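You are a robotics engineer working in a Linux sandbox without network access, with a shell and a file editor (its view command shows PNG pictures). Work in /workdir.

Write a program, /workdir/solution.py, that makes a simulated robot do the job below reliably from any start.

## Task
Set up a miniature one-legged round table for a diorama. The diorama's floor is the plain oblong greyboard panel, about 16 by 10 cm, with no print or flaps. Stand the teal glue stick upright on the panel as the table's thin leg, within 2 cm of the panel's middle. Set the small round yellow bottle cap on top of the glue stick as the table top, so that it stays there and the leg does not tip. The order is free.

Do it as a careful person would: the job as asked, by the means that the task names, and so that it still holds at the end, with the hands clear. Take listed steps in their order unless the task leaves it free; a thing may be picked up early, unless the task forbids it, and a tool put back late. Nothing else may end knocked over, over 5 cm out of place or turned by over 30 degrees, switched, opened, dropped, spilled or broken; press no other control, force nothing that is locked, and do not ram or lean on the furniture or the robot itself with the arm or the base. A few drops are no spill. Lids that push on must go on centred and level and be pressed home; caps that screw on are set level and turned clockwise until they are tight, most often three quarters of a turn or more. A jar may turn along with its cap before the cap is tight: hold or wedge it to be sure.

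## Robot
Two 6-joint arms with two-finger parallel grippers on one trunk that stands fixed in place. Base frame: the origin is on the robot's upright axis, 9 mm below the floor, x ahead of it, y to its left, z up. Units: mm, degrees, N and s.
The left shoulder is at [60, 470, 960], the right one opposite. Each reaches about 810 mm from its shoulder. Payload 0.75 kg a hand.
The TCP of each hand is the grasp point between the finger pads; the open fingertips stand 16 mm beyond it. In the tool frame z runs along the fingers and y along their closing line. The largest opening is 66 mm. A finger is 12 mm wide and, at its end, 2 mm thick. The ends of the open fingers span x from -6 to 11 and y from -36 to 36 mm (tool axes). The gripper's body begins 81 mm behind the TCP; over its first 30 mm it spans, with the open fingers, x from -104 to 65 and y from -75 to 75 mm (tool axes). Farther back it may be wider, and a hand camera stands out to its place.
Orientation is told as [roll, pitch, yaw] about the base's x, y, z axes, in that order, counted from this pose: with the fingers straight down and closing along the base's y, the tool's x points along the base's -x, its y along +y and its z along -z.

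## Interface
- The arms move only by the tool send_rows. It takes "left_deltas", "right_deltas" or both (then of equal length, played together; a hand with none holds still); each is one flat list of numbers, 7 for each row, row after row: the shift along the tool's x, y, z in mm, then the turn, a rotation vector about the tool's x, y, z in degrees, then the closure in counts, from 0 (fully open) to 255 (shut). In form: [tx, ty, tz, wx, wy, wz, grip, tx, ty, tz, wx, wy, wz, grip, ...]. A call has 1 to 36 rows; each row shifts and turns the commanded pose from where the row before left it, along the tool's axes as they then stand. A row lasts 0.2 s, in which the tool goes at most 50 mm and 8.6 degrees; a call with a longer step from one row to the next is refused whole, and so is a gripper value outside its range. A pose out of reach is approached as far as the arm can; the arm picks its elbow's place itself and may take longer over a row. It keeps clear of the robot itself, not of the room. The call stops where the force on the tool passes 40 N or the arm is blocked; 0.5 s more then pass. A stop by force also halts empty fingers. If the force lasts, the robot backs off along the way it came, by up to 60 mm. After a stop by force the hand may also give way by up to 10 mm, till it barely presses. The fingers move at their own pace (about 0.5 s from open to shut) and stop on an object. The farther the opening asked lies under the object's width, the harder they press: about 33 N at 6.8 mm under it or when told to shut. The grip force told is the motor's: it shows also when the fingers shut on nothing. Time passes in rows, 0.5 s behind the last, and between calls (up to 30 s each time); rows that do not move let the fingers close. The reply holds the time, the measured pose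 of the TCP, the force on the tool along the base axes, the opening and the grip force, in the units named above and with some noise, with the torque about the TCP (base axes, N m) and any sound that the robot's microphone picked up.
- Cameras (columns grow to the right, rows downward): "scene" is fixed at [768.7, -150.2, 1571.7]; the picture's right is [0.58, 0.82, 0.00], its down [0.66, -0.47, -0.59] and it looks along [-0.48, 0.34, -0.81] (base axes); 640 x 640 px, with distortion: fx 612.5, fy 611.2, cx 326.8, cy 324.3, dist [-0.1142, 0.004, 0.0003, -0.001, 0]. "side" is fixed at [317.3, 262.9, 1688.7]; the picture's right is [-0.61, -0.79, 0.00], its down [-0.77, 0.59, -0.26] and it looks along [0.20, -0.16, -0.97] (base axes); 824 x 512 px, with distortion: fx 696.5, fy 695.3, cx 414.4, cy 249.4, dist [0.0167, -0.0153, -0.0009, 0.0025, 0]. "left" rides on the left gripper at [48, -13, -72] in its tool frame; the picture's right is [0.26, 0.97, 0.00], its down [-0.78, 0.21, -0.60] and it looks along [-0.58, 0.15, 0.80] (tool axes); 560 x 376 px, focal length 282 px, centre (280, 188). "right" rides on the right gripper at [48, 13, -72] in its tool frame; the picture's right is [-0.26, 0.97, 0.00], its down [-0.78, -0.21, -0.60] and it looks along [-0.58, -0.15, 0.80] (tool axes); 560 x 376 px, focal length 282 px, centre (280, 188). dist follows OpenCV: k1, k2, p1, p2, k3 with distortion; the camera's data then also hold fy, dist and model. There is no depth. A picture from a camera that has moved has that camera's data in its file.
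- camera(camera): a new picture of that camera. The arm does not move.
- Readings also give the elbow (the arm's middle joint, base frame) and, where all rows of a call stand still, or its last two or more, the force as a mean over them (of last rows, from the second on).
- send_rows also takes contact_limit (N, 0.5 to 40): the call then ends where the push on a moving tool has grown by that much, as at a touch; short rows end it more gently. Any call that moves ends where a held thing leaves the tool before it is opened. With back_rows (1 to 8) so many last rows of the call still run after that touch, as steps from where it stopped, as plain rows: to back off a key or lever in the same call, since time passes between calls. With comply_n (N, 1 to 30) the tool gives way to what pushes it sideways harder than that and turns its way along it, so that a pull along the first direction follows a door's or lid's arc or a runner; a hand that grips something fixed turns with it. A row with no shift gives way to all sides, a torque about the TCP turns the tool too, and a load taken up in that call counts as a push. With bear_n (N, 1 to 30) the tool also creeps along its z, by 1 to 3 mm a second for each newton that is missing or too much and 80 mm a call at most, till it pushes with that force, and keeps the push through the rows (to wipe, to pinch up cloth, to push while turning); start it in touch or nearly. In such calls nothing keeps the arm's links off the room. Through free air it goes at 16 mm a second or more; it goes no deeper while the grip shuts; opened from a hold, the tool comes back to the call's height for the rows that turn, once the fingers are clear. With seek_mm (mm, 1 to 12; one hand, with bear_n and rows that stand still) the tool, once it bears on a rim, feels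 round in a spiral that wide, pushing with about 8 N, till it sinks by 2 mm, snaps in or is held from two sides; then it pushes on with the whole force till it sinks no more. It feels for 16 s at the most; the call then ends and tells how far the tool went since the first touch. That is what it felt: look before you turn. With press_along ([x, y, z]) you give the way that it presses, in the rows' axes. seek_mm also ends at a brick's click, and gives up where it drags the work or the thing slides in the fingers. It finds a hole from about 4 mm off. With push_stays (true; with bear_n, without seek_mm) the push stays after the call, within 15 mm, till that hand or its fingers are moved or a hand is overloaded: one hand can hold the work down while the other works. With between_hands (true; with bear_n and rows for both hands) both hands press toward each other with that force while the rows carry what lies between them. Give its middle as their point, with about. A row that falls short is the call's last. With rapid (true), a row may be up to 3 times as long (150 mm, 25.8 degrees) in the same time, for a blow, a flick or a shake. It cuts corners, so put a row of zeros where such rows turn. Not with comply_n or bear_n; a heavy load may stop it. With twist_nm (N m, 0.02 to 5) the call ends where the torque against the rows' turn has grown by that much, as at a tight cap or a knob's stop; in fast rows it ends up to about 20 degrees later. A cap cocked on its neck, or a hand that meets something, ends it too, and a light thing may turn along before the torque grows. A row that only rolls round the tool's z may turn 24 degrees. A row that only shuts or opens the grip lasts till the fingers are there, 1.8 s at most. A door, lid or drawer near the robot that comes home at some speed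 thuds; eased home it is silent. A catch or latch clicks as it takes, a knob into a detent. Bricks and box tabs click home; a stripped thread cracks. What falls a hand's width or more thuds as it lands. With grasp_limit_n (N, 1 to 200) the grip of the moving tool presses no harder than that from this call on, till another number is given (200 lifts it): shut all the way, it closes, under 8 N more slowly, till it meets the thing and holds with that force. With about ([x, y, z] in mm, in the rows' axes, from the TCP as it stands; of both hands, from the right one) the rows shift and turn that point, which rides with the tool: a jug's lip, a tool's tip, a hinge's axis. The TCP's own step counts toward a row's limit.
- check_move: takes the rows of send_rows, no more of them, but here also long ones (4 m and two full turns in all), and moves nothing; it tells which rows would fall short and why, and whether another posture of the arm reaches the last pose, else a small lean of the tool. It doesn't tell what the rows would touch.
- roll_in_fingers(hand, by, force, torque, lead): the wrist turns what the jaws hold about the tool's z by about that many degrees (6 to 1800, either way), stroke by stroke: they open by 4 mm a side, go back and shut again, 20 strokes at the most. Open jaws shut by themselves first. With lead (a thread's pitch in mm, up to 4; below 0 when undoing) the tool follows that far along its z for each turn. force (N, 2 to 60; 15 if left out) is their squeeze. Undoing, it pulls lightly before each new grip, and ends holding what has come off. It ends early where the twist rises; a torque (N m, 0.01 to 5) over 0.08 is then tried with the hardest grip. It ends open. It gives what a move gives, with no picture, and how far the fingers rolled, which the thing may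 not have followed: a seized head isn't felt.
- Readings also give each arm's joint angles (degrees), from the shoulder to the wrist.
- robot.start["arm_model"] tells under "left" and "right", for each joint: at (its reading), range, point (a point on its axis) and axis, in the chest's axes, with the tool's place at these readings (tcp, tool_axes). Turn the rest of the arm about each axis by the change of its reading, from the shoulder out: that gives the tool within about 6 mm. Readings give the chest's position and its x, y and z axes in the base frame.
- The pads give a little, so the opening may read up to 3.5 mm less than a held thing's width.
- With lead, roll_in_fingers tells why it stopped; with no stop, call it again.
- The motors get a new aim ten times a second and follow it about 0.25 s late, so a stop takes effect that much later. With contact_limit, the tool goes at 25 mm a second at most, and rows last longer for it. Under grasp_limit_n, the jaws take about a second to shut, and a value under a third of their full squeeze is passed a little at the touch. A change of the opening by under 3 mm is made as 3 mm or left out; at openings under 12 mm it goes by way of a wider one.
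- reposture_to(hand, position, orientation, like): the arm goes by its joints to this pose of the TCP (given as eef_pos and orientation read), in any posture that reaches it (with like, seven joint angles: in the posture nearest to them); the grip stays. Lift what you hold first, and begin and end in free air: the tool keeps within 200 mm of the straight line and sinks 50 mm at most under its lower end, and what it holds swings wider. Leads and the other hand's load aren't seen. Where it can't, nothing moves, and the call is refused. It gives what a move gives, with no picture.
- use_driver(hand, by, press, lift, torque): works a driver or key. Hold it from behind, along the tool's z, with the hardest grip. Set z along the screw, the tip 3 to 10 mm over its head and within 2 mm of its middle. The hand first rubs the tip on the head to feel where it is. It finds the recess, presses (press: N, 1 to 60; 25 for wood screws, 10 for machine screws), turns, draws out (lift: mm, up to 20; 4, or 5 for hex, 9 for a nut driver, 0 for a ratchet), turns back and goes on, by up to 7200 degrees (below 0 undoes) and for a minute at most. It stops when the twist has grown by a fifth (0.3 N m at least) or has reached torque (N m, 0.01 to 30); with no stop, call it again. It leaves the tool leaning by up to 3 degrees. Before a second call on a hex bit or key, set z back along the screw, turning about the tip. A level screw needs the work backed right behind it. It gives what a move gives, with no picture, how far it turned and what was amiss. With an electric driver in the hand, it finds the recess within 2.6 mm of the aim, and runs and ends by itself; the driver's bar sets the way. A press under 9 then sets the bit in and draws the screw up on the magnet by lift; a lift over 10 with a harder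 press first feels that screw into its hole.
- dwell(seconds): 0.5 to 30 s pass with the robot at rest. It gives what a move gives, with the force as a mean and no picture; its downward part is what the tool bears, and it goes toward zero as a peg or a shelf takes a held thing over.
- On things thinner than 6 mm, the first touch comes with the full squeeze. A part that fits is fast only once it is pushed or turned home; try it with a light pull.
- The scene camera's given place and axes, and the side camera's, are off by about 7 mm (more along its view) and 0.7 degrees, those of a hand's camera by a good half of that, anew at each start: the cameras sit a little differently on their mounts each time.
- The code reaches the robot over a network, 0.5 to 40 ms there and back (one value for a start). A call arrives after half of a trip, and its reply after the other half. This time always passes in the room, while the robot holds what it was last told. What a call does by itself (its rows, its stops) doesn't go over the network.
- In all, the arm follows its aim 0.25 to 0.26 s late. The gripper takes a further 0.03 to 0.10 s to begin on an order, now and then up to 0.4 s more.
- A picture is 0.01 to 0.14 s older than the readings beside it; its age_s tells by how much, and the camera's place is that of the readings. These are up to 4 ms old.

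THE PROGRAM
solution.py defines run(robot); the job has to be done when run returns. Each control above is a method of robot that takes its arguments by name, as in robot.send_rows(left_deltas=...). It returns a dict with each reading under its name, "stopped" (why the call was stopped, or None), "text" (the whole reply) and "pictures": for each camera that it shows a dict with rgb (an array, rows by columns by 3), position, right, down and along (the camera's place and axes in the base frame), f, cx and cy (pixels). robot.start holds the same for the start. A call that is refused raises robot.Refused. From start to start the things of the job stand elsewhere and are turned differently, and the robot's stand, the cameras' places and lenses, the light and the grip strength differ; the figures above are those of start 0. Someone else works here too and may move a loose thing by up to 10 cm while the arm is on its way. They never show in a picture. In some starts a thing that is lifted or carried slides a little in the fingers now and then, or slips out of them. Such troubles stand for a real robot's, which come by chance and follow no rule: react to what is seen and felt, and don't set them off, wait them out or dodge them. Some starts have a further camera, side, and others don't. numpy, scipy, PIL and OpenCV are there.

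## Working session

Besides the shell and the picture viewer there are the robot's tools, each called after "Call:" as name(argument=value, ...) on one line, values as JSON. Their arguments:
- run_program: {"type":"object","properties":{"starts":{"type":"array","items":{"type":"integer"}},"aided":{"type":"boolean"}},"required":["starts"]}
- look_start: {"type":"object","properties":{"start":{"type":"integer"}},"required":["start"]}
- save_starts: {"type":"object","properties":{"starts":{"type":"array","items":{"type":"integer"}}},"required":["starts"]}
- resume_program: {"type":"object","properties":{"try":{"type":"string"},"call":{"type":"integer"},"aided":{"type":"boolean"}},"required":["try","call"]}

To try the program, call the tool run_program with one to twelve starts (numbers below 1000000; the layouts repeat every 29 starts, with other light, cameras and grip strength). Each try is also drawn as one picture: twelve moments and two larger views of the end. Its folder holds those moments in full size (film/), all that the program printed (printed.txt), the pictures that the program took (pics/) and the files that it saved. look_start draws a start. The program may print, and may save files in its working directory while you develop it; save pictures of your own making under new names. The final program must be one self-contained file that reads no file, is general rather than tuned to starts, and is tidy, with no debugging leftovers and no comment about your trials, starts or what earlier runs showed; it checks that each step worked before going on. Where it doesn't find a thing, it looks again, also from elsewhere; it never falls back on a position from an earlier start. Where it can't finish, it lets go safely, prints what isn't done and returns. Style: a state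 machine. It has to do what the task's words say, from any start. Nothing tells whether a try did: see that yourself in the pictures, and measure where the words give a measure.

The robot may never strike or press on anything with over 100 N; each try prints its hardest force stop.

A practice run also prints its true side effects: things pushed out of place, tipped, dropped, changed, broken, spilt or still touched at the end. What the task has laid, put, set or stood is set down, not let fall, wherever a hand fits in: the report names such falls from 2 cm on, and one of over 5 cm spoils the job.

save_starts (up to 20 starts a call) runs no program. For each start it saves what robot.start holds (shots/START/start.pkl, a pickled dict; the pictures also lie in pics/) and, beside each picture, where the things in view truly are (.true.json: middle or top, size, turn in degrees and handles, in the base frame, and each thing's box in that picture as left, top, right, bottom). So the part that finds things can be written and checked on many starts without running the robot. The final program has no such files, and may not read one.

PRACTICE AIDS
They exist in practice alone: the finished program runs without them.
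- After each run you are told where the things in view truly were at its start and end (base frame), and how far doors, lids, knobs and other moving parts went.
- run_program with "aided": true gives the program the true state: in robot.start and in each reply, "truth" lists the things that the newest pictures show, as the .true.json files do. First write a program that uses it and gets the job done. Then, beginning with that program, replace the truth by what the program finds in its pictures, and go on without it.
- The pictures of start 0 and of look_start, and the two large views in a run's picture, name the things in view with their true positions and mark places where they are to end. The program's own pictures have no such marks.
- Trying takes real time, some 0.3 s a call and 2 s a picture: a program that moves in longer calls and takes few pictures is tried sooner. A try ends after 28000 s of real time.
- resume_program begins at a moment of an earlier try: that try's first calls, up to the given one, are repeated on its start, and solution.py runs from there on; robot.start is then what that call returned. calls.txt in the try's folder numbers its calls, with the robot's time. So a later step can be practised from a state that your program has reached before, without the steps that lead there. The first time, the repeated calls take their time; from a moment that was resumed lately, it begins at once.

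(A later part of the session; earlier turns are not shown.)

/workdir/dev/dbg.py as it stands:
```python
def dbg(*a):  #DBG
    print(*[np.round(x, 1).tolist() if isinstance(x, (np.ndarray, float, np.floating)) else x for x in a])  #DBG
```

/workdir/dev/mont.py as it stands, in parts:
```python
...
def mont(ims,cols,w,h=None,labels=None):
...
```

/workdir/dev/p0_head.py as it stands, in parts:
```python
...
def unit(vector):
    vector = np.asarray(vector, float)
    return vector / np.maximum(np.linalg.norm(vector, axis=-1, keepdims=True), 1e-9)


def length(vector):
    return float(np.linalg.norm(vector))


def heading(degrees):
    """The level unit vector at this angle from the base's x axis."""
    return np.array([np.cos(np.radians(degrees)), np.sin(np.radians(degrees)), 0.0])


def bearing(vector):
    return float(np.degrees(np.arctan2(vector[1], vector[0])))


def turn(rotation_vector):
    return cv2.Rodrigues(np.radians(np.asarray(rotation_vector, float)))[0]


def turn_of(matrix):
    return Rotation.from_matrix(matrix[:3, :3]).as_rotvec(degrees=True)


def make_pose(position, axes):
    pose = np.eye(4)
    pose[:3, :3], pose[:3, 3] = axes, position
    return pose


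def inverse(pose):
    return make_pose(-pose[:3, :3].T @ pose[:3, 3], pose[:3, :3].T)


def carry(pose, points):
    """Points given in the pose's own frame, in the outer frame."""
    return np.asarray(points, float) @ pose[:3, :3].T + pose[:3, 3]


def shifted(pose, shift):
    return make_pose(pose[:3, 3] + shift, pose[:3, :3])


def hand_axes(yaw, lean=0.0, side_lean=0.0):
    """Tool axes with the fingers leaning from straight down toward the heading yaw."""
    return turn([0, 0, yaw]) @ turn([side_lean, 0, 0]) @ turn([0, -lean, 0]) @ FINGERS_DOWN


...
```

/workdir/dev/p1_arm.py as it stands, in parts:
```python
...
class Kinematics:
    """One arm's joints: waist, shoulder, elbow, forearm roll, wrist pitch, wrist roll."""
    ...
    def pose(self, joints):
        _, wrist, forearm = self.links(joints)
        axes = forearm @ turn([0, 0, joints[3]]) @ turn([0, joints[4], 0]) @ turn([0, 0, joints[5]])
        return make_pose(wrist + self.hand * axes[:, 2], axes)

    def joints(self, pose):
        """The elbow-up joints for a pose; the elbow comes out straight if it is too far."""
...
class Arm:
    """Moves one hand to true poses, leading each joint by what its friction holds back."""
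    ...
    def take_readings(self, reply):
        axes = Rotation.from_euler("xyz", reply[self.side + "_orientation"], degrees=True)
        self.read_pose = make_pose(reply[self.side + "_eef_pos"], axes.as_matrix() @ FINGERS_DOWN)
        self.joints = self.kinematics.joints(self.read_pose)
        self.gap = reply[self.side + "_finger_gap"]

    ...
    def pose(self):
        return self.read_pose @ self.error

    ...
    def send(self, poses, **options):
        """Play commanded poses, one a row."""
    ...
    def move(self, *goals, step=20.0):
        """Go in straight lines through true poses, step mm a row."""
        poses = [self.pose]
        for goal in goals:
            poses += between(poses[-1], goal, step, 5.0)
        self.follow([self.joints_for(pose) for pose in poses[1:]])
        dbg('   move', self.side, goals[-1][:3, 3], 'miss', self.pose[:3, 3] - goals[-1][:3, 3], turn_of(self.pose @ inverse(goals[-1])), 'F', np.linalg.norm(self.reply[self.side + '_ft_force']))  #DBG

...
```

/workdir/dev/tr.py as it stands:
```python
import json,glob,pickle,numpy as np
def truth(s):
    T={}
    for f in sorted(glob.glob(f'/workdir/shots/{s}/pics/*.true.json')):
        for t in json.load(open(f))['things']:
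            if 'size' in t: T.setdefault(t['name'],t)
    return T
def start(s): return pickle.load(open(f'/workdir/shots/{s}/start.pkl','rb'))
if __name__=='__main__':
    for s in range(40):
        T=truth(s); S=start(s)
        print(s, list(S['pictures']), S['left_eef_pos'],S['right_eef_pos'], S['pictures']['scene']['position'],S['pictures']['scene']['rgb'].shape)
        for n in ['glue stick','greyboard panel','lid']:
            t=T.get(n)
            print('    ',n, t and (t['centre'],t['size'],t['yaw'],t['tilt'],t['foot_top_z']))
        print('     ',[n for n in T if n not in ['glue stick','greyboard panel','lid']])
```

```bash
cd /workdir
cat dev/p0_head.py dev/dbg.py dev/p1_arm.py > solution.py; cat >> solution.py <<'E'
def run(robot):
    import pickle
    A=Arm(robot,'left'); LOG=[]
    p=np.array([500,200,960.]); ax=hand_axes(bearing(p-A.kinematics.shoulder),20)
    A.move(make_pose(p+[0,0,60],ax)); A.move(make_pose(p+[0,0,30],ax))
    def go(tag,d,n=1,**k):
        c=A.commanded
        A.send([shifted(c,np.array(d)*(i+1)/n) for i in range(n)],**k)
        LOG.append((tag,A.kinematics.joints(A.commanded),A.joints,A.commanded,A.read_pose,A.reply['left_ft_force'],A.reply['left_ft_torque'],A.reply['clock']))
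    for i in range(4): go('zero',[0,0,0])
    for i in range(12): go('tiny',[0,0,-.02])
    for i in range(12): go('tiny5',[0,0,-.1],5)
    for i in range(12): go('half',[0,0,-.5])
    for i in range(12): go('two',[0,0,-2])
    for i in range(12): go('two/8',[0,0,-2],8)
    for i in range(12):
        A.closure=100+40*(i%2); go('grip',[0,0,0])
    for i in range(4): go('zero',[0,0,0])
    for s in (1,-1,1):
        for i in range(12): go('rad%d'%s,s*heading(bearing(p-A.kinematics.shoulder)))
    pickle.dump(LOG,open('log.pkl','wb'))
E
```

```text
(no output)
```

Call:
run_program(starts=[23], aided=true)

```text
start 23: the program ran to its end; ended at 115 s after 118 calls; force stops 0; side effects: none; picture: runs/006_start23/film.png
truly, at the start (base frame, mm): glue stick middle [353.0, 88.0, 821.0], turned 9.0 degrees; greyboard panel middle [442.0, 8.0, 810.0], turned 88.0 degrees; lid middle [366.0, -138.0, 816.0], turned 93.0 degrees; lot stamp middle [400.0, 315.0, 847.0], turned -177.0 degrees; grey cord middle [547.0, -364.0, 811.0]; blank wall middle [620.0, -56.0, 810.0], turned to 0.0 degrees (shut 0.0, open 90.0); tape roll middle [702.0, 153.0, 881.0], turned to 0.0 degrees (shut 0.0, open 360.0); blank wall middle [683.0, -126.0, 810.0], turned to 0.0 degrees (shut 0.0, open 90.0); blank wall middle [689.0, 6.0, 810.0], turned to 0.0 degrees (shut 0.0, open 90.0); blank wall middle [625.0, 378.0, 810.0], turned to 0.0 degrees (shut 0.0, open 90.0); blank wall middle [626.0, 379.0, 811.0], turned to 0.0 degrees (shut 0.0, open 90.0); blank wall middle [627.0, 384.0, 813.0], turned to 0.0 degrees (shut 0.0, open 90.0); tape dispenser middle [727.0, -233.0, 856.0], turned 9.0 degrees; blank wall middle [628.0, 385.0, 814.0], turned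 to 0.0 degrees (shut 0.0, open 90.0); tape dispenser middle [734.0, 154.0, 856.0], turned 1.0 degrees; greyboard blank middle [686.0, -60.0, 810.0], turned 87.0 degrees
truly, at the end (base frame, mm): glue stick middle [353.0, 88.0, 821.0], turned 9.0 degrees; greyboard panel middle [442.0, 8.0, 810.0], turned 88.0 degrees; lid middle [366.0, -138.0, 816.0], turned 93.0 degrees; lot stamp middle [400.0, 315.0, 847.0], turned -177.0 degrees; tape roll middle [702.0, 153.0, 881.0], turned to 0.0 degrees (shut 0.0, open 360.0); blank wall middle [625.0, 378.0, 810.0], turned to 0.0 degrees (shut 0.0, open 90.0); blank wall middle [626.0, 379.0, 811.0], turned to 0.0 degrees (shut 0.0, open 90.0); blank wall middle [627.0, 384.0, 813.0], turned to 0.0 degrees (shut 0.0, open 90.0); blank wall middle [628.0, 385.0, 814.0], turned to 0.0 degrees (shut 0.0, open 90.0); tape dispenser middle [734.0, 154.0, 856.0], turned 1.0 degrees; blank wall middle [703.0, 327.0, 810.0], turned to 0.0 degrees (shut 0.0, open 90.0); blank wall middle [704.0, 330.0, 813.0], turned to 0.0 degrees (shut 0.0, open 90.0); blank wall middle [705.0, 329.0, 811.0], turned to 0.0 degrees (shut 0.0, open 90.0); blank wall middle [705.0, 333.0, 814.0], turned to 0.0 degrees (shut 0.0, open 90.0); tape strip end middle [783.0, 155.0, 892.0], turned 1.0 degrees; blank wall middle [689.0, 6.0, 810.0], turned to 0.0 degrees (shut 0.0, open 90.0)
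truly, parts that move: blank wall turns from 0 (shut) to 90 (open) degrees: 0 at the start, 0 to 0 on the way, 0 at the end; tape roll turns from 0 (shut) to 360 (open) degrees: 0 at the start, 0 to 0 on the way, 0 at the end; blank wall turns from 0 (shut) to 90 (open) degrees: 0 at the start, 0 to 0 on the way, 0 at the end; blank wall turns from 0 (shut) to 90 (open) degrees: 0 at the start, 0 to 0 on the way, 0 at the end; blank wall turns from 0 (shut) to 90 (open) degrees: 0 at the start, 0 to 0 on the way, 0 at the end; blank wall turns from 0 (shut) to 90 (open) degrees: 0 at the start, 0 to 0 on the way, 0 at the end; blank wall turns from 0 (shut) to 90 (open) degrees: 0 at the start, 0 to 0 on the way, 0 at the end; blank wall turns from 0 (shut) to 90 (open) degrees: 0 at the start, 0 to 0 on the way, 0 at the end
   move left [500.0, 200.0, 1020.0] miss [-1.4, 0.1, -7.6] [0.1, 1.1, -0.1] F 18.1
   move left [500.0, 200.0, 990.0] miss [-0.5, -0.2, -2.6] [-0.2, 0.5, -0.1] F 6.7
```

```bash
cd /workdir; cat > dev/fr.py <<'E'
import pickle,numpy as np,glob,cv2,sys
L=pickle.load(open(sorted(glob.glob('runs/*/log.pkl'))[-1],'rb'))
E=np.array([np.r_[(l[2]-l[1])*50,(l[4]-l[3])[:3,3]*8,np.array(l[5])*1.5,np.array(l[6])*50] for l in L])
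n=E.shape[1]; im=np.full((n*70,1400,3),255,np.uint8)
names='q0 q1 q2 q3 q4 q5 x y z Fx Fy Fz Tx Ty Tz'.split()
for j in range(n):
    y0=35+j*70
    cv2.line(im,(0,y0),(1400,y0),(170,170,170)); cv2.putText(im,names[j],(0,y0-5),0,.5,(0,0,0))
    pts=np.c_[np.arange(len(L))*1400/len(L),y0-E[:,j]].astype(int)
    cv2.polylines(im,[pts],False,[(200,0,0),(0,130,0),(0,0,200)][j%3])
for i,l in enumerate(L):
    if i and l[0]!=L[i-1][0]:
        x=int((i-.5)*1400/len(L)); cv2.line(im,(x,0),(x,2000),(200,200,200)); cv2.putText(im,l[0],(x,12),0,.5,(0,0,0))
cv2.imwrite('v/a.png',im)
E
python3 dev/fr.py
```

```text
(no output)
```

View /workdir/v/a.png

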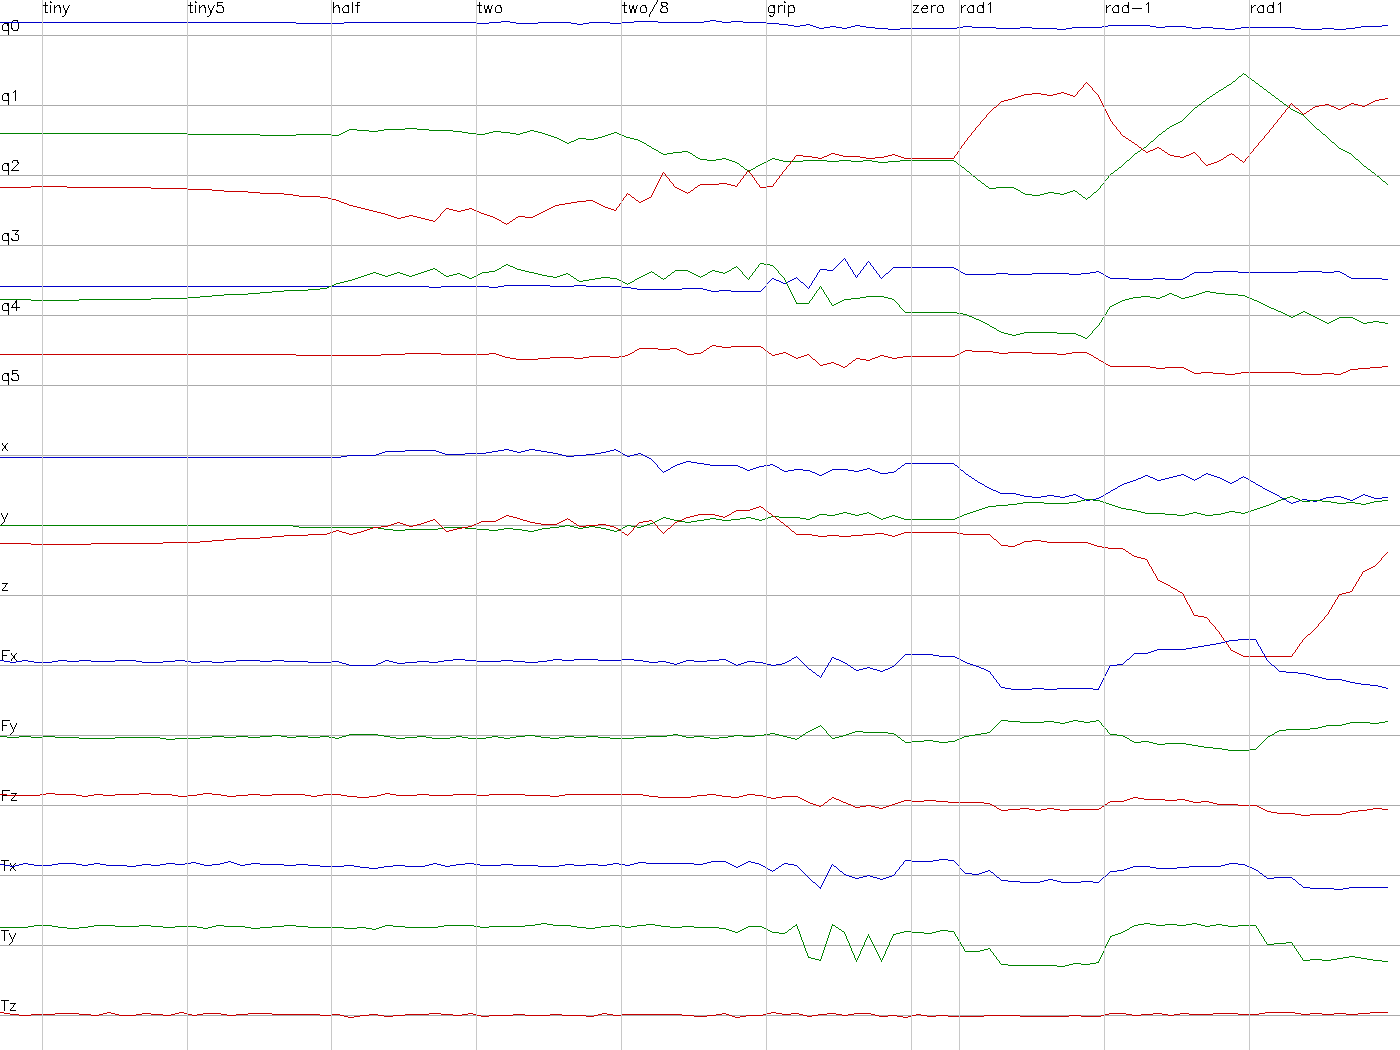

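```bash
cd /workdir; cat > dev/fr2.py <<'E'
import pickle,numpy as np,sys
sys.path.insert(0,'dev'); from kin import *
np.set_printoptions(precision=2,suppress=True,linewidth=150)
def tau(q,h,F,T):
    p,R=fk(q,h); o=[]
    for j in range(6):
        d=q.copy(); d[j]+=1e-3; p2,R2=fk(d,h); e=np.radians(1e-3)
        o.append(-((p2-p)/e/1000@F+Rot.from_matrix(R2@R.T).as_rotvec()/e@T))
    return o
def fit(name,E,Tq):
    E=np.array(E);Tq=np.array(Tq); print(name)
    o=[]
    for j in range(6):
        a,b=np.polyfit(Tq[:,j],E[:,j],1); o.append([a,b,np.std(E[:,j]-a*Tq[:,j]-b),*np.percentile(Tq[:,j],[3,97]),*np.percentile(E[:,j],[3,97])])
    for n,r in zip(['deg/Nm','off','sd','tmin','tmax','emin','emax'],np.array(o).T): print('  ',n,r)
L=pickle.load(open('runs/006_start23/log.pkl','rb'))
fit('23',[l[1]-l[2] for l in L],[tau(l[2],'left',l[5],l[6]) for l in L])
L=pickle.load(open('runs/004_start5/log.pkl','rb'))
for a,b in [(0,41),(82,123),(124,165)]:
    M=L[a:b]; fit(M[0][0],[l[2]-l[3] for l in M],[tau(l[3],l[0],l[5],l[8]) for l in M])
E
python3 dev/fr2.py
```

```text
23
   deg/Nm [ 0.01 -0.07  0.19  0.09 -0.15  1.97]
   off [-0.21  0.88 -0.35  0.72 -0.37 -0.57]
   sd [0.05 0.47 0.47 0.15 0.3  0.13]
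   tmin [-0.5  -3.22 -5.84 -0.15 -3.22 -0.06]
   tmax [0.64 3.33 4.89 0.18 2.77 0.07]
   emin [-0.26 -0.27 -1.6   0.46 -0.95 -0.76]
   emax [-0.12  1.77  0.86  0.92  0.36 -0.22]
left
   deg/Nm [ 0.19 -0.01  0.06  0.85 -0.07  2.27]
   off [-0.12 -0.1  -0.12  0.29 -0.05 -0.07]
   sd [0.13 1.   0.31 0.14 0.22 0.16]
   tmin [-0.43 -1.98 -5.35 -0.36 -3.   -0.09]
   tmax [0.58 2.45 5.37 0.45 3.58 0.08]
   emin [-0.37 -1.73 -0.96 -0.1  -0.45 -0.42]
   emax [0.11 1.   0.43 0.77 0.51 0.31]
left
   deg/Nm [ 0.18 -0.17  0.07  0.84 -0.1   1.39]
   off [-0.12 -1.4   0.09  0.43 -0.11 -0.09]
   sd [0.11 0.95 0.37 0.27 0.38 0.28]
   tmin [-0.98 -3.46 -5.78 -0.26 -3.93 -0.13]
   tmax [0.59 1.89 5.55 0.24 4.24 0.13]
   emin [-0.34 -2.48 -0.69 -0.11 -0.93 -0.65]
   emax [0.07 0.29 0.84 1.08 0.51 0.39]
right
   deg/Nm [ 0.26 -0.25  0.05  0.52 -0.03  3.68]
   off [ 0.07 -0.61  0.13 -0.13 -0.24  0.09]
   sd [0.17 0.78 0.32 0.14 0.31 0.17]
   tmin [-0.78 -3.27 -7.23 -0.35 -4.65 -0.1 ]
   tmax [0.42 2.35 6.57 0.38 4.77 0.09]
   emin [-0.26 -1.93 -0.6  -0.43 -0.78 -0.35]
   emax [0.3  0.61 0.69 0.18 0.38 0.63]
```

```bash
cd /workdir
cat > dev/p2_view.py <<'E'
# ------------------------------------------------------------------ pictures and the bench

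def blur(image, sigma):
    return cv2.GaussianBlur(image, (0, 0), sigma)


def disc(radius):
    return cv2.getStructuringElement(cv2.MORPH_ELLIPSE, (2 * radius + 1, 2 * radius + 1))


def sample(image, pixels):
    """The image's values at a two-dimensional array of (column, row) places; 0 outside."""
    return cv2.remap(image, pixels.astype(np.float32), None, cv2.INTER_LINEAR)


def level_grid(low, high, cell, height):
    x, y = np.mgrid[low[0]:high[0]:cell, low[1]:high[1]:cell]
    return np.dstack([x, y, np.full_like(x, height)])


class View:
    """One picture, its colours scaled to the bench's white, and its camera's pose."""

    def __init__(self, name, picture):
        self.name = name
        self.fixed = name not in ("left", "right")
        axes = np.array([picture["right"], picture["down"], picture["along"]], float).T
        self.told = make_pose(picture["position"], Rotation.from_matrix(axes).as_matrix())
        self.pose = self.told
        self.focal = np.array([picture["f"], picture.get("fy", picture["f"])], float)
        self.centre = np.array([picture["cx"], picture["cy"]], float) - 0.5
        self.distortion = np.array(picture.get("dist", [0] * 5), float)
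        rgb = np.asarray(picture["rgb"], np.float32)
        grey = rgb.mean(axis=2)
        self.rgb = rgb / np.median(rgb[grey >= 0.7 * np.percentile(grey, 95)], axis=0).clip(1)
        self.grey = self.rgb.mean(axis=2)
        self.soft = blur(self.rgb, 1.0)
        pale = self.soft.min(axis=2) > np.maximum(0.33, 0.5 * self.soft.max(axis=2))
        self.pale = cv2.erode(pale.astype(np.float32), disc(3))
        self.tied = False

    @property
    def eye(self):
        return self.pose[:3, 3]

    def project(self, points):
        local = (points - self.eye) @ self.pose[:3, :3]
        depth = np.maximum(local[..., 2], 1e-3)
        x, y = local[..., 0] / depth, local[..., 1] / depth
        if self.distortion.any():
            k1, k2, p1, p2, k3 = self.distortion
            x, y = np.clip(x, -3, 3), np.clip(y, -3, 3)
            r2 = np.minimum(x * x + y * y, 1.2)
            gain = 1 + r2 * (k1 + r2 * (k2 + r2 * k3))
            x, y = (x * gain + 2 * p1 * x * y + p2 * (r2 + 2 * x * x),
                    y * gain + 2 * p2 * x * y + p1 * (r2 + 2 * y * y))
        return np.clip(np.stack([x, y], axis=-1) * self.focal + self.centre, -9999, 9999)

    def shows(self, points, margin=0):
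        pixels = self.project(points)
        return ((pixels >= margin) & (pixels <= np.array(self.grey.shape[::-1]) - 1 - margin)).all(-1)

    def rays(self, pixels):
        """Unit directions in the base frame through these pixels."""
        flat = ((np.asarray(pixels, float) - self.centre) / self.focal).reshape(-1, 1, 2)
        flat = cv2.undistortPoints(flat, np.eye(3), self.distortion)[:, 0]
        return unit(np.c_[flat, np.ones(len(flat))]) @ self.pose[:3, :3].T

    def at_height(self, pixels, height):
        rays = self.rays(pixels)
        return self.eye + rays * ((height - self.eye[2]) / np.minimum(rays[:, 2:], -0.02))

    def grain(self, points):
        """About how many mm of a level surface one pixel covers at these points."""
        offset = points - self.eye
        slant = np.linalg.norm(offset, axis=-1) / np.maximum(-offset[..., 2], 1)
        return np.abs(offset @ self.pose[:3, 2]) / self.focal[0] * slant ** 0.75

    def bench_points(self, height):
        """A loose raster of the points where this picture may show the bench top."""
        rows, columns = np.nonzero(self.pale[::12, ::12])
        pixels = np.r_[np.c_[columns, rows] * 12, [self.centre]]
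        points = self.at_height(pixels, height)
        return points[self.grain(points) < 4.0]

    def speckle(self, grid, cell, contrast=0.025):
        """The fine pattern of the pale surfaces on a level grid, and where it is valid."""
        pixels, grain = self.project(grid), self.grain(grid)
        valid = ((sample(self.pale, pixels) > 0.99) & (grain < 3 * cell)).astype(np.float32)
        shade = np.log(self.grey + 0.03)
        coarse = np.clip(cell / grain / 1.5 - 0.6, 0, 1).astype(np.float32)
        shade = coarse * sample(blur(shade, 1.2), pixels) + (1 - coarse) * sample(shade, pixels)
        fine, wide = (blur(shade * valid, s) / (blur(valid, s) + 1e-6) for s in (1.0, 4.0))
        return np.tanh((fine - wide) / contrast) * valid, valid


def match_patches(first, second, size, reach):
    """Where patches of one speckle image lie in another: places, shifts and weights."""
    (image, valid), (other, other_valid) = first, second
    other = np.pad(other, reach)
    covered = cv2.blur(valid * cv2.dilate(other_valid, np.ones((reach, reach))), (size, size)) > 0.65
    places, shifts, weights = [], [], []
    for row in range(0, image.shape[0] - size, size // 2):
        for column in range(0, image.shape[1] - size, size // 2):
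            if not covered[row + size // 2, column + size // 2]:
                continue
            patch = image[row:row + size, column:column + size]
            window = other[row:row + size + 2 * reach, column:column + size + 2 * reach]
            likeness = cv2.matchTemplate(window, patch, cv2.TM_CCORR_NORMED)
            _, best, _, (c, r) = cv2.minMaxLoc(likeness)
            if best < 0.45 or min(r, c) == 0 or max(r, c) == 2 * reach:
                continue
            near = likeness[r - 1:r + 2, c - 1:c + 2]
            mixed = (near[0, 2] + near[2, 0] - near[0, 0] - near[2, 2]) / 4
            sharpness = np.array([[2 * best - near[0, 1] - near[2, 1], mixed],
                                  [mixed, 2 * best - near[1, 0] - near[1, 2]]])
            if np.linalg.eigvalsh(sharpness)[0] < 0.02:
                continue
            slope = np.array([near[2, 1] - near[0, 1], near[1, 2] - near[1, 0]]) / 2
            places.append(np.array([row, column]) + ndimage.center_of_mass(patch ** 2))
            shifts.append(np.array([r, c]) - reach + np.linalg.solve(sharpness, slope))
            weights.append(np.linalg.cholesky(sharpness * 25 * best / (1.1 - best)).T)
    return np.reshape(places, (-1, 2)), np.reshape(shifts, (-1, 2)), np.reshape(weights, (-1, 2, 2))


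class Tie:
    """Spots of the bench top that two views both show."""

    def __init__(self, view, other, points, other_points, weights):
        self.views = (view, other)
        self.rays = carry(inverse(view.pose), points)
        self.other_rays = carry(inverse(other.pose), other_points)
        self.weights = weights * (view.eye[2] - points[0, 2])

    def misfit(self, height, pose, other_pose):
        def spots(camera, rays):
            rays = rays @ camera[:3, :3].T
            return camera[:2, 3] + rays[:, :2] * ((height - camera[2, 3]) / rays[:, 2:])
        apart = spots(pose, self.rays) - spots(other_pose, self.other_rays)
        return np.einsum("nij,nj->ni", self.weights, apart / (pose[2, 3] - height))

    def trust(self, misfit):
        return 1 / np.sqrt(1 + (misfit ** 2).sum(axis=1, keepdims=True) / 1.5) ** 1.5

    def agreeing(self, height):
        misfit = self.misfit(height, *(view.pose for view in self.views))
        return int((np.linalg.norm(misfit, axis=1) < 2).sum())


class Expectation:
    """A camera is near its told pose, or as far off it as in its previous picture."""

    def __init__(self, views, shift, angle):
        self.views, self.spread = views, np.array([[shift] * 3, [angle] * 3])

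    def misfit(self, _, *poses):
        errors = [inverse(view.told) @ pose for view, pose in zip(self.views, poses)]
        error = errors[0] if len(errors) == 1 else inverse(errors[1]) @ errors[0]
        angles = np.degrees(cv2.Rodrigues(error[:3, :3])[0][:, 0])
        return np.array([error[:3, 3], angles]) / self.spread

    def trust(self, misfit):
        return 1.0


class Bench:
    """The bench top's height and the true poses of all pictures, adjusted together."""

    ADJUSTED = 24       # so many of the newest views stay free

    def __init__(self, height):
        self.height = height
        self.views, self.links = [], []

    def add(self, view):
        earlier = [other for other in self.views if other.name == view.name]
        travel = np.inf
        if earlier:
            last = earlier[-1]
            view.pose = view.told @ inverse(last.told) @ last.pose
            step = inverse(last.told) @ view.told
            travel = length(step[:3, 3]) + 3 * length(turn_of(step))
            self.links.append(Expectation((view, last), 1.5 + 0.02 * travel, 0.5 + 0.005 * travel))
            travel = travel if last.tied else np.inf
        self.links.append(Expectation((view,), *((6.0, 0.5) if view.fixed else (10.0, 5.0))))
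        others = self.partners(view)
        self.views.append(view)
        if travel > 60:
            self.adjust([view], self.rough_ties(view, others[:3]))
        for reach in (7, 3):
            ties = list(filter(None, (self.tie(view, other, reach) for other in others)))
            self.adjust([view], ties)
        ties = [tie for tie in ties if tie.agreeing(self.height) >= max(8, 0.5 * len(tie.rays))]
        view.tied = bool(ties)
        view.info = [(self.views.index(t.views[1]), t.agreeing(self.height), len(t.rays)) for t in ties]  #DBG
        self.links += ties
        self.adjust(self.views[-self.ADJUSTED:])
        return view

    def partners(self, view):
        """The earlier views that show this view's part of the bench best, from different places."""
        points = view.bench_points(self.height)
        if len(points) < 20:
            return []

        def worth(other):
            seen = sample(other.pale, other.project(points[None]))[0]
            return float(np.mean(seen / np.maximum(other.grain(points), 0.8 + view.grain(points) / 2)))
        anchored = [other for other in self.views if other.tied or other.fixed]
        chosen = []
        for other in sorted(anchored, key=worth, reverse=True):
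            if all(length(other.eye - taken.eye) > 45 for taken in chosen):
                chosen.append(other)
        fixed = [other for other in chosen[3:] if other.fixed]
        return chosen[:3] + fixed[:1]

    def matches(self, view, other, cell, size, reach):
        points = view.bench_points(self.height)
        points = points[(view.grain(points) < 3 * cell) & other.shows(points, -30)]
        if len(points) < 20:
            return np.zeros((0, 3)), np.zeros((0, 3)), np.zeros((0, 2, 2))
        margin = (reach + 6) * cell
        grid = level_grid(points.min(0) - margin, points.max(0) + margin, cell, self.height)
        places, shifts, weights = match_patches(
            view.speckle(grid, cell), other.speckle(grid, cell), size, reach)
        here, there = (grid[0, 0] + np.pad(p * cell, ((0, 0), (0, 1))) for p in (places, places + shifts))
        return here, there, weights / cell

    def tie(self, view, other, reach):
        above = max(view.eye[2], other.eye[2]) - self.height
        here, there, weights = self.matches(view, other, np.clip(above / 220, 0.7, 1.4), 26, reach)
        return Tie(view, other, here, there, weights) if len(here) >= 8 else None

    def rough_ties(self, view, others):
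        """Ties from a wide search, cut down to the matches that agree with each other."""
        cell = np.clip((view.eye[2] - self.height) / 160, 1.2, 2.0)
        ties = []
        for other in others:
            here, there, weights = self.matches(view, other, cell, 28, 40)
            if len(here) < 8:
                continue
            _, agree = cv2.estimateAffine2D(here[:, :2].copy(), there[:, :2].copy(),
                                            ransacReprojThreshold=2.5 * cell, maxIters=5000)
            agree = agree[:, 0] > 0
            if agree.sum() >= max(8, 0.2 * len(here)):
                ties.append(Tie(view, other, here[agree], there[agree], weights[agree] / 2))
        return ties

    def adjust(self, free, trial_ties=()):
        """Gauss-Newton steps on the free views' poses and, if all views are free, the height."""
        slots = {id(view): 6 * index for index, view in enumerate(free)}
        links = [link for link in [*self.links, *trial_ties] if any(id(v) in slots for v in link.views)]

        def nudged(pose, change):
            return make_pose(pose[:3, 3] + change[:3], turn(change[3:]) @ pose[:3, :3])
        for round_ in range(12):
            normal, pull = np.eye(6 * len(free) + 1) * 1e-6, np.zeros(6 * len(free) + 1)
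            normal[-1, -1] = 1e-4 if len(free) == len(self.views) else 1e12
            for link in links:
                poses = [view.pose for view in link.views]
                misfit = link.misfit(self.height, *poses)
                trust = 1.0 if trial_ties and round_ == 0 else link.trust(misfit)
                columns, changed = [-1], [link.misfit(self.height + 1e-3, *poses)]
                for index, view in enumerate(link.views):
                    for axis in range(6 * (id(view) in slots)):
                        moved = list(poses)
                        moved[index] = nudged(view.pose, np.eye(6)[axis] * 1e-3)
                        columns.append(slots[id(view)] + axis)
                        changed.append(link.misfit(self.height, *moved))
                slopes = ((np.array(changed) - misfit) * trust).reshape(len(columns), -1) / 1e-3
                normal[np.ix_(columns, columns)] += slopes @ slopes.T
                pull[columns] -= slopes @ (misfit * trust).ravel()
            change = np.linalg.solve(normal, pull)
            self.height += change[-1]
            for view in free:
                view.pose = nudged(view.pose, change[slots[id(view)]:][:6])
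            if np.abs(change).max() < 0.05 and round_ > 0:
                break


E
cat > dev/lib.py <<'E'
import glob,sys,time,pickle,json
sys.path.insert(0,'/workdir/dev')
from tr import *; from mont import mont
for f in ['/workdir/dev/p0_head.py','/workdir/dev/dbg.py']+sorted(glob.glob('/workdir/dev/p[1-9]*.py')): exec(compile(open(f).read(),f,'exec'))
np.set_printoptions(precision=1,suppress=True,linewidth=170)
cv2.setNumThreads(1)
E
cat > dev/reg1.py <<'E'
from lib import *
for s in map(int,sys.argv[1:]):
    S=start(s); z=truth(s)['lid']['foot_top_z'][0]; t=time.time()
    B=Bench(800.)
    for n in ['scene','left','right']: B.add(View(n,S['pictures'][n]))
    o=''
    for v in B.views[1:]:
        rp=Arm(type('R',(),{'start':S}),v.name).read_pose
        tp=v.pose@inverse(v.told)@rp
        o+=f" | {(tp-rp)[:3,3]} {turn_of(tp@inverse(rp))} {[i[1:] for i in v.info]}"
    print(s,'dz %.1f'%(B.height-z),o,'%.1fs'%(time.time()-t))
E
export OMP_NUM_THREADS=1; python3 dev/reg1.py $(seq 0 19)
```

```text
0 dz -2.4  | [-1.7 -4.  -4.2] [-1.7  1.1 -3.7] [(308, 340)] | [ 2.9 -6.2 -3.9] [-1.4  2.1  0.2] [(251, 292), (57, 59)] 1.0s
1 dz -1.6  | [-9.6 -2.4  3.2] [-2.3  5.1  2.3] [(36, 50)] | [ 0.   0.7 -4.2] [ 0.5 -0.3 -1. ] [(238, 263)] 0.6s
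2 dz -1.3  | [ 4.  -0.4 -2. ] [ 2.3 -0.3  0.2] [(221, 257)] | [ 2.3  2.5 -0.1] [-0.2 -1.2 -0.6] [(213, 252), (36, 40)] 0.9s
3 dz 0.1  | [ 2.8 -0.2 -1.3] [-1.2  0.3  1.4] [(140, 149)] | [-5.4  3.8  2.2] [1.5 1.7 4. ] [(377, 442)] 0.9s
4 dz 8.2  | [-5.3 -4.9  7.9] [-1.3 -1.3 -3. ] [(266, 324)] | [-0.3  6.1  7.8] [1.1 1.  0.7] [(235, 270), (180, 184)] 1.0s
5 dz -3.2  | [ 1.7  5.9 -1.7] [-0.9  3.5 -4.1] [(171, 195)] | [-5.5 -2.6 -0.5] [1.6 1.4 1.2] [(241, 269), (74, 75)] 0.7s
6 dz 7.6  | [-3.7 -7.1  8.4] [ 1.4 -0.7 -0.4] [(202, 263)] | [-1.6  4.7  1.2] [-1.3 -2.3 -1.1] [(249, 269), (48, 60)] 0.8s
7 dz 1.6  | [ 2.2 -3.3 -4.4] [ 0.4 -2.9 -0.5] [(220, 255)] | [ 7.7 -2.9  1.1] [-2.4 -0.2  0.9] [(218, 265), (46, 64)] 0.8s
8 dz 1.1  | [-7.7  6.2  7.2] [-1.7  0.8  0.1] [(243, 285)] | [-6.3 10.3  1. ] [ 1.2 -0.6 -0.3] [(273, 329), (57, 74)] 1.0s
9 dz -5.6  | [-0.2  0.8 -4.1] [0.  2.3 1.9] [(138, 141)] | [ 2.8  0.  -4.9] [ 0.2 -1.6 -1. ] [(276, 338)] 0.7s
10 dz 4.4  | [ 1.  -2.3 -4.8] [0.8 0.9 1.8] [(309, 334)] | [ 2.5 -0.2 -5.7] [-1.5  0.8 -1.2] [(296, 349), (34, 34)] 0.9s
11 dz -8.5  | [ 1.7  5.3 -0.5] [ 0.2 -0.4 -2.1] [(157, 175)] | [ -0.3 -10.    4.5] [0.5 2.1 0.1] [(207, 224)] 0.6s
12 dz 9.3  | [ 3.6 -6.2 -1.6] [-3.4  0.4  1.7] [(252, 379)] | [ 6.3  5.4 -2.2] [-1.8 -3.8 -1.8] [(285, 333), (101, 119)] 1.1s
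13 dz -7.9  | [-6.8  5.9 -0.7] [-1.5  4.   2.8] [(208, 229)] | [-4.4 -6.7  2.5] [-0.9  2.9 -0.9] [(298, 321), (18, 18)] 0.8s
14 dz 4.4  | [-3.8 -4.  -6.2] [-1.3  2.   0.7] [(213, 332)] | [-4.6 -0.6  5. ] [ 0.7  0.1 -0.1] [(298, 327), (58, 63)] 1.0s
15 dz 5.7  | [ 0.6 -3.1 -4. ] [1.1 1.4 1. ] [(273, 296)] | [1.1 0.8 2.7] [-0.7  0.7 -1.6] [(378, 412), (17, 20)] 1.0s
16 dz 7.5  | [ 5.  -3.2  4.5] [-1.2 -2.1 -2.6] [(257, 307)] | [-5.1 12.4  6. ] [ 0.9 -1.6 -1.2] [(228, 285), (85, 104)] 0.9s
17 dz 3.2  | [-2.1 -3.   3.1] [-0.2 -1.   2.2] [(119, 140)] | [0.8 5.8 1.7] [ 0.  -2.5  1.9] [(253, 316), (17, 17)] 0.7s
18 dz 1.6  | [-4.9  4.9  3.2] [3.1 0.2 1.8] [(34, 38)] | [ 7.6 -1.1 -6.7] [-2.1 -0.6 -0.8] [(316, 360)] 0.6s
19 dz 0.9  | [-1.4 10.1  0.2] [-0.8  2.6  0.3] [(206, 338)] | [ 2.6 -4.  -5.1] [-0.3  1.6  0.8] [(304, 336), (97, 100)] 0.9s
```

```bash
cd /workdir; cat dev/p0_head.py dev/dbg.py dev/p1_arm.py > solution.py; cat >> solution.py <<'E'
def run(robot):
    import pickle
    A=Arm(robot,'left'); K=A.kinematics; LOG=[]
    p=np.array([470,130,930.]); yaw=bearing(p-K.shoulder); ax=hand_axes(yaw,20)
    g=make_pose(p+[0,0,100],ax)
    r=robot.reposture_to(hand='left',position=g[:3,3].tolist(),orientation=[0,-20,yaw],like=robot.start['left_joint angles'])
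    print(r['stopped'],r['clock']); A.take_readings(r); A.commanded=g
    q=K.joints(g); print((q-A.joints).round(2))
    def go(tag,d,n=1,pic=False):
        nonlocal q
        A.send([K.pose(q+np.array(d)*(i+1)/n) for i in range(n)]+[K.pose(q+d)]); q=q+d
        LOG.append((tag,q,A.joints,A.read_pose,robot.camera(camera='left')['pictures']['left'] if pic else None))
    go('down',K.joints(make_pose(p,ax))-q,6,True)
    for j in range(6):
        st=[.15,.45,.2,.2,.2,.3][j]
        for s in (1,-1,1):
            for i in range(8): go('j%d %d'%(j,s),np.eye(6)[j]*s*st,1,i==7)
    for yw,ln,h in [(yaw+50,20,0),(yaw+100,0,0),(yaw-60,20,0),(yaw,50,0),(yaw,20,0),(yaw,20,-30),(yaw,20,-60)]:
        d=K.joints(make_pose(p+[0,0,h],hand_axes(yw,ln)))-q
        go('pose',d,int(abs(d).max()/5)+3,True)
    pickle.dump((robot.start,LOG),open('log.pkl','wb'))
E
cat > dev/reg2.py <<'E'
from lib import *
np.set_printoptions(precision=2)
for d in sys.argv[1:]:
    S,L=pickle.load(open(d+'/log.pkl','rb'))
    B=Bench(800.)
    for n in ['scene','side','left','right']: B.add(View(n,S['pictures'][n]))
    t=time.time()
    V=[(l,B.add(View('left',l[4]))) for l in L if l[4]]
    B.adjust(B.views); print(d,B.height,time.time()-t)
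    K=Kinematics(S['arm_model']['left'],S['chest position'])
    for l,v in V:
        tp=v.pose@inverse(v.told)@l[3]
        print('%-6s'%l[0],'pos',(tp-l[3])[:3,3].round(1),'rot',turn_of(tp@inverse(l[3])).round(1),'dq',K.joints(tp)-l[2],sum(i[1] for i in v.info))
    for j in range(6): print(j,np.array([(l[1]-l[2])[j] for l in L if l[0].startswith('j%d'%j)]))
E
```

```text
(no output)
```

Call:
run_program(starts=[36], aided=true)

```text
start 36: the program ran to its end; ended at 159 s after 180 calls; force stops 0; side effects: none; picture: runs/007_start36/film.png
truly, at the start (base frame, mm): glue stick middle [546.0, 243.0, 811.0], turned -99.0 degrees; greyboard panel middle [462.0, 69.0, 799.0], turned 178.0 degrees; lid middle [569.0, -48.0, 805.0], turned 92.0 degrees; lot stamp middle [617.0, 404.0, 836.0], turned -178.0 degrees
truly, at the end (base frame, mm): glue stick middle [546.0, 243.0, 811.0], turned -99.0 degrees; greyboard panel middle [462.0, 69.0, 799.0], turned 178.0 degrees; lid middle [569.0, -48.0, 805.0], turned 92.0 degrees; blank wall middle [693.0, -34.0, 799.0], turned to 0.0 degrees (shut 0.0, open 90.0); tape roll middle [781.0, 173.0, 870.0], turned to 0.0 degrees (shut 0.0, open 360.0); lot stamp middle [617.0, 404.0, 836.0], turned -178.0 degrees; blank wall middle [764.0, 27.0, 799.0], turned to 0.0 degrees (shut 0.0, open 90.0); greyboard blank middle [759.0, -39.0, 799.0], turned 86.0 degrees; tape dispenser middle [813.0, 173.0, 845.0], turned 0.0 degrees; blank wall middle [754.0, -105.0, 799.0], turned to 0.0 degrees (shut 0.0, open 90.0); blank wall middle [712.0, 401.0, 799.0], turned to 0.0 degrees (shut 0.0, open 90.0); blank wall middle [713.0, 401.0, 800.0], turned to 0.0 degrees (shut 0.0, open 90.0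); water bottle middle [583.0, 484.0, 905.0], turned -5.0 degrees; blank wall middle [714.0, 406.0, 802.0], turned to 0.0 degrees (shut 0.0, open 90.0); blank wall middle [715.0, 407.0, 803.0], turned to 0.0 degrees (shut 0.0, open 90.0); blank wall middle [788.0, 347.0, 799.0], turned to 0.0 degrees (shut 0.0, open 90.0)
truly, parts that move: tape roll turns from 0 (shut) to 360 (open) degrees: 0 at the start, 0 to 0 on the way, 0 at the end; blank wall turns from 0 (shut) to 90 (open) degrees: 0 at the start, 0 to 0 on the way, 0 at the end; blank wall turns from 0 (shut) to 90 (open) degrees: 0 at the start, 0 to 0 on the way, 0 at the end; blank wall turns from 0 (shut) to 90 (open) degrees: 0 at the start, 0 to 0 on the way, 0 at the end; blank wall turns from 0 (shut) to 90 (open) degrees: 0 at the start, 0 to 0 on the way, 0 at the end; blank wall turns from 0 (shut) to 90 (open) degrees: 0 at the start, 0 to 0 on the way, 0 at the end; blank wall turns from 0 (shut) to 90 (open) degrees: 0 at the start, 0 to 0 on the way, 0 at the end; blank wall turns from 0 (shut) to 90 (open) degrees: 0 at the start, 0 to 0 on the way, 0 at the end
None 1.4
[ 0.14 -0.29 -0.85  0.11 -0.36  0.24]
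```

```bash
cd /workdir; export OMP_NUM_THREADS=1; python3 dev/reg2.py runs/*_start36
```

```text
runs/007_start36 796.016184175773 22.179454565048218
down   pos [ 0.4 -3.   3.9] rot [ 0.1 -3.2 -1.7] dq [-0.86 -1.11  1.61  2.21 -2.91  0.1 ] 597
j0 1   pos [ 0.5 -2.9  4.3] rot [ 0.1 -3.2 -1.7] dq [-0.82 -1.14  1.61  2.17 -2.88  0.15] 969
j0 -1  pos [ 0.1 -3.2  4.2] rot [ 0.1 -3.2 -1.7] dq [-0.88 -1.14  1.61  2.21 -2.87  0.08] 974
j0 1   pos [ 0.6 -2.8  4.3] rot [ 0.1 -3.2 -1.7] dq [-0.81 -1.13  1.57  2.17 -2.83  0.18] 844
j1 1   pos [ 0.7 -2.9  3.8] rot [ 0.1 -3.2 -1.8] dq [-0.82 -1.13  1.66  2.16 -2.95  0.16] 724
j1 -1  pos [ 0.8 -3.1  3.9] rot [ 0.1 -3.2 -1.8] dq [-0.85 -1.09  1.55  2.23 -2.86  0.12] 816
j1 1   pos [ 0.9 -3.   3.7] rot [ 0.1 -3.1 -1.8] dq [-0.83 -1.05  1.53  2.19 -2.84  0.13] 877
j2 1   pos [ 1.1 -2.9  3.5] rot [ 0.  -3.1 -1.9] dq [-0.8  -1.07  1.56  2.12 -2.88  0.18] 751
j2 -1  pos [ 1.  -3.   3.6] rot [ 0.1 -3.1 -1.8] dq [-0.83 -1.06  1.56  2.2  -2.87  0.11] 777
j2 1   pos [ 0.8 -3.1  3.6] rot [ 0.  -3.1 -1.9] dq [-0.83 -1.08  1.58  2.13 -2.88  0.13] 822
j3 1   pos [ 1.  -3.2  3.5] rot [ 0.  -3.  -1.9] dq [-0.81 -1.03  1.52  2.14 -2.84  0.14] 851
j3 -1  pos [ 1.1 -3.   3.3] rot [ 0.1 -3.1 -1.9] dq [-0.82 -1.05  1.57  2.19 -2.93  0.11] 807
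j3 1   pos [ 1.2 -3.2  3.3] rot [ 0.  -3.1 -1.9] dq [-0.81 -1.02  1.54  2.16 -2.91  0.15] 817
j4 1   pos [ 1.4 -3.   3.1] rot [ 0.  -3.1 -1.9] dq [-0.79 -1.02  1.54  2.15 -2.92  0.15] 768
j4 -1  pos [ 1.  -3.1  3.7] rot [ 0.  -3.1 -1.9] dq [-0.83 -1.09  1.59  2.19 -2.89  0.1 ] 883
j4 1   pos [ 1.1 -3.   3.4] rot [ 0.  -3.1 -1.9] dq [-0.81 -1.07  1.58  2.16 -2.9   0.12] 835
j5 1   pos [ 1.  -3.   3.3] rot [ 0.  -3.1 -1.9] dq [-0.83 -1.08  1.59  2.18 -2.89  0.09] 816
j5 -1  pos [ 1.3 -3.   3.2] rot [ 0.  -3.1 -1.9] dq [-0.82 -1.05  1.57  2.18 -2.92  0.11] 712
j5 1   pos [ 1.4 -3.2  3.1] rot [ 0.  -3.1 -1.9] dq [-0.82 -0.99  1.48  2.17 -2.86  0.1 ] 795
pose   pos [ 2.1 -5.8  4.2] rot [-0.3 -3.  -2.5] dq [-0.84 -0.89  1.36  2.26 -2.93  0.1 ] 637
pose   pos [ 6.  -0.7  0.8] rot [ 0.  -3.5 -1.3] dq [-0.5  -1.12  1.87  2.33 -3.45  0.41] 644
pose   pos [1.3 1.4 0. ] rot [ 0.8 -3.2 -0.7] dq [-0.68 -1.4   2.11  2.26 -2.98  0.36] 521
pose   pos [-2.5 -0.5  6.3] rot [-0.2 -2.9 -2.1] dq [ -0.05  -1.07   1.68 -21.46  -2.82  24.11] 749
pose   pos [ 0.3 -3.   3.9] rot [ 0.1 -3.2 -1.7] dq [-0.84 -1.13  1.64  2.17 -2.92  0.15] 887
pose   pos [-0.  -2.9  4.2] rot [ 0.  -3.1 -1.9] dq [-0.82 -1.15  1.69  2.19 -2.92  0.14] 810
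pose   pos [-0.2 -3.   4.3] rot [-0.  -3.1 -2. ] dq [-0.8  -1.14  1.71  2.23 -2.97  0.11] 681
0 [ 0.07  0.   -0.01  0.07  0.04  0.03  0.19  0.23  0.08 -0.    0.03 -0.12 -0.22 -0.15 -0.21 -0.15 -0.   -0.01  0.08  0.07  0.05  0.06  0.05  0.17]
1 [-0.38 -0.07 -0.28 -0.3  -0.05 -0.25  0.07 -0.12 -0.58 -1.03 -1.46 -1.93 -2.31 -2.4  -2.28 -2.3  -1.89 -1.38 -0.92 -0.5  -0.06 -0.11  0.   -0.07]
2 [-0.48 -0.37 -0.59 -0.54 -0.3  -0.55 -0.36 -0.23 -0.48 -0.68 -0.62 -0.75 -0.86 -0.8  -0.97 -0.95 -0.77 -0.59 -0.41 -0.26 -0.35 -0.39 -0.17 -0.3 ]
3 [ 0.11  0.31  0.23 -0.02  0.18  0.07  0.27  0.14 -0.05 -0.2  -0.4   0.29  0.1  -0.14 -0.21 -0.42 -0.22  0.11 -0.04  0.16  0.13  0.12  0.26  0.23]
4 [-0.12 -0.13  0.08  0.2   0.4   0.58 -0.02  0.18 -0.02 -0.48  0.03 -0.18 -0.38 -0.42 -0.62 -0.39  0.06 -0.33 -0.13 -0.04  0.16 -0.03  0.19  0.3 ]
5 [-0.03  0.27  0.39  0.81  0.1   0.4   0.06  0.1  -0.2  -0.22 -0.52 -0.68 -0.84 -0.27 -0.57 -0.73 -0.43 -0.1   0.2   0.36  0.66  0.34  0.51  0.2 ]
```

```bash
cd /workdir
cat > dev/col.py <<'E'
from lib import *
np.set_printoptions(precision=2)
D={}
tips={'left':[],'right':[]}
for s in range(40):
    S=start(s)
    for c in ['scene','side','left','right']:
        v=View(c,S['pictures'][c])
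        for t in json.load(open(f'shots/{s}/pics/000_{c}.true.json'))['things']:
            if t['name'] in('lid','lot stamp','glue stick') and 'box' in t:
                b=np.array(t['box'])
                if b.min()<0 or b[2]>=v.grey.shape[1] or b[3]>=v.grey.shape[0]: continue
                p=v.soft[b[1]:b[3],b[0]:b[2]].reshape(-1,3)
                if (p.max(1)<.2).mean()>.05: continue
                k=p[:,1]-p[:,0] if t['name']=='glue stick' else p[:,0]-p[:,2]
                m=np.median(p[k>=np.percentile(k,90 if t['name']!='lid' else 70)],0)
                D.setdefault(t['name'],[]).append([*m,m[1]/m[0],m[2]/m[0],(m[1]-m[2])/(m[0]-m[2])])
        if c in tips: D.setdefault('finger',[]).append([*v.soft[300,30 if c=='left' else 530],*np.percentile(v.soft[170:200,60:110] if c=='left' else v.soft[170:200,450:500],90,axis=(0,1))])
for k,a in D.items(): print(k,len(a)); print(np.percentile(a,[0,5,50,95,100],axis=0))
S,L=pickle.load(open('runs/007_start36/log.pkl','rb'))
ims=[cv2.imread(f) for f in sorted(glob.glob('runs/005_start21/pics/*right.png'))]
cv2.imwrite('v/a.png',mont([ims[i][:260,100:460] for i in (3,5,6,7,9,10,11,14)],4,450,325))
E
export OMP_NUM_THREADS=1; python3 dev/col.py
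```

```text
glue stick 114
[[ 0.22  0.41  0.43  1.02  1.01 -1.12]
 [ 0.24  0.53  0.57  1.75  1.82  0.03]
 [ 0.29  0.61  0.67  2.12  2.29  0.15]
 [ 0.39  0.73  0.81  2.49  2.76  0.26]
 [ 1.03  1.05  1.07  2.75  3.06  0.55]]
lid 122
[[0.69 0.57 0.14 0.8  0.13 0.68]
 [0.99 0.85 0.2  0.8  0.17 0.71]
 [1.15 0.99 0.4  0.86 0.35 0.78]
 [1.32 1.14 0.61 0.93 0.5  0.88]
 [1.42 1.2  0.71 0.99 0.56 0.98]]
lot stamp 79
[[0.64 0.5  0.29 0.71 0.38 0.36]
 [0.68 0.53 0.33 0.73 0.43 0.43]
 [0.78 0.59 0.4  0.77 0.53 0.51]
 [0.9  0.71 0.52 0.81 0.61 0.64]
 [0.97 0.76 0.55 0.85 0.66 0.71]]
finger 80
[[0.04 0.04 0.04 0.11 0.12 0.12]
 [0.05 0.05 0.04 0.14 0.14 0.14]
 [0.06 0.07 0.07 0.17 0.17 0.17]
 [0.11 0.11 0.11 0.21 0.21 0.21]
 [0.2  0.18 0.19 0.25 0.24 0.25]]
```

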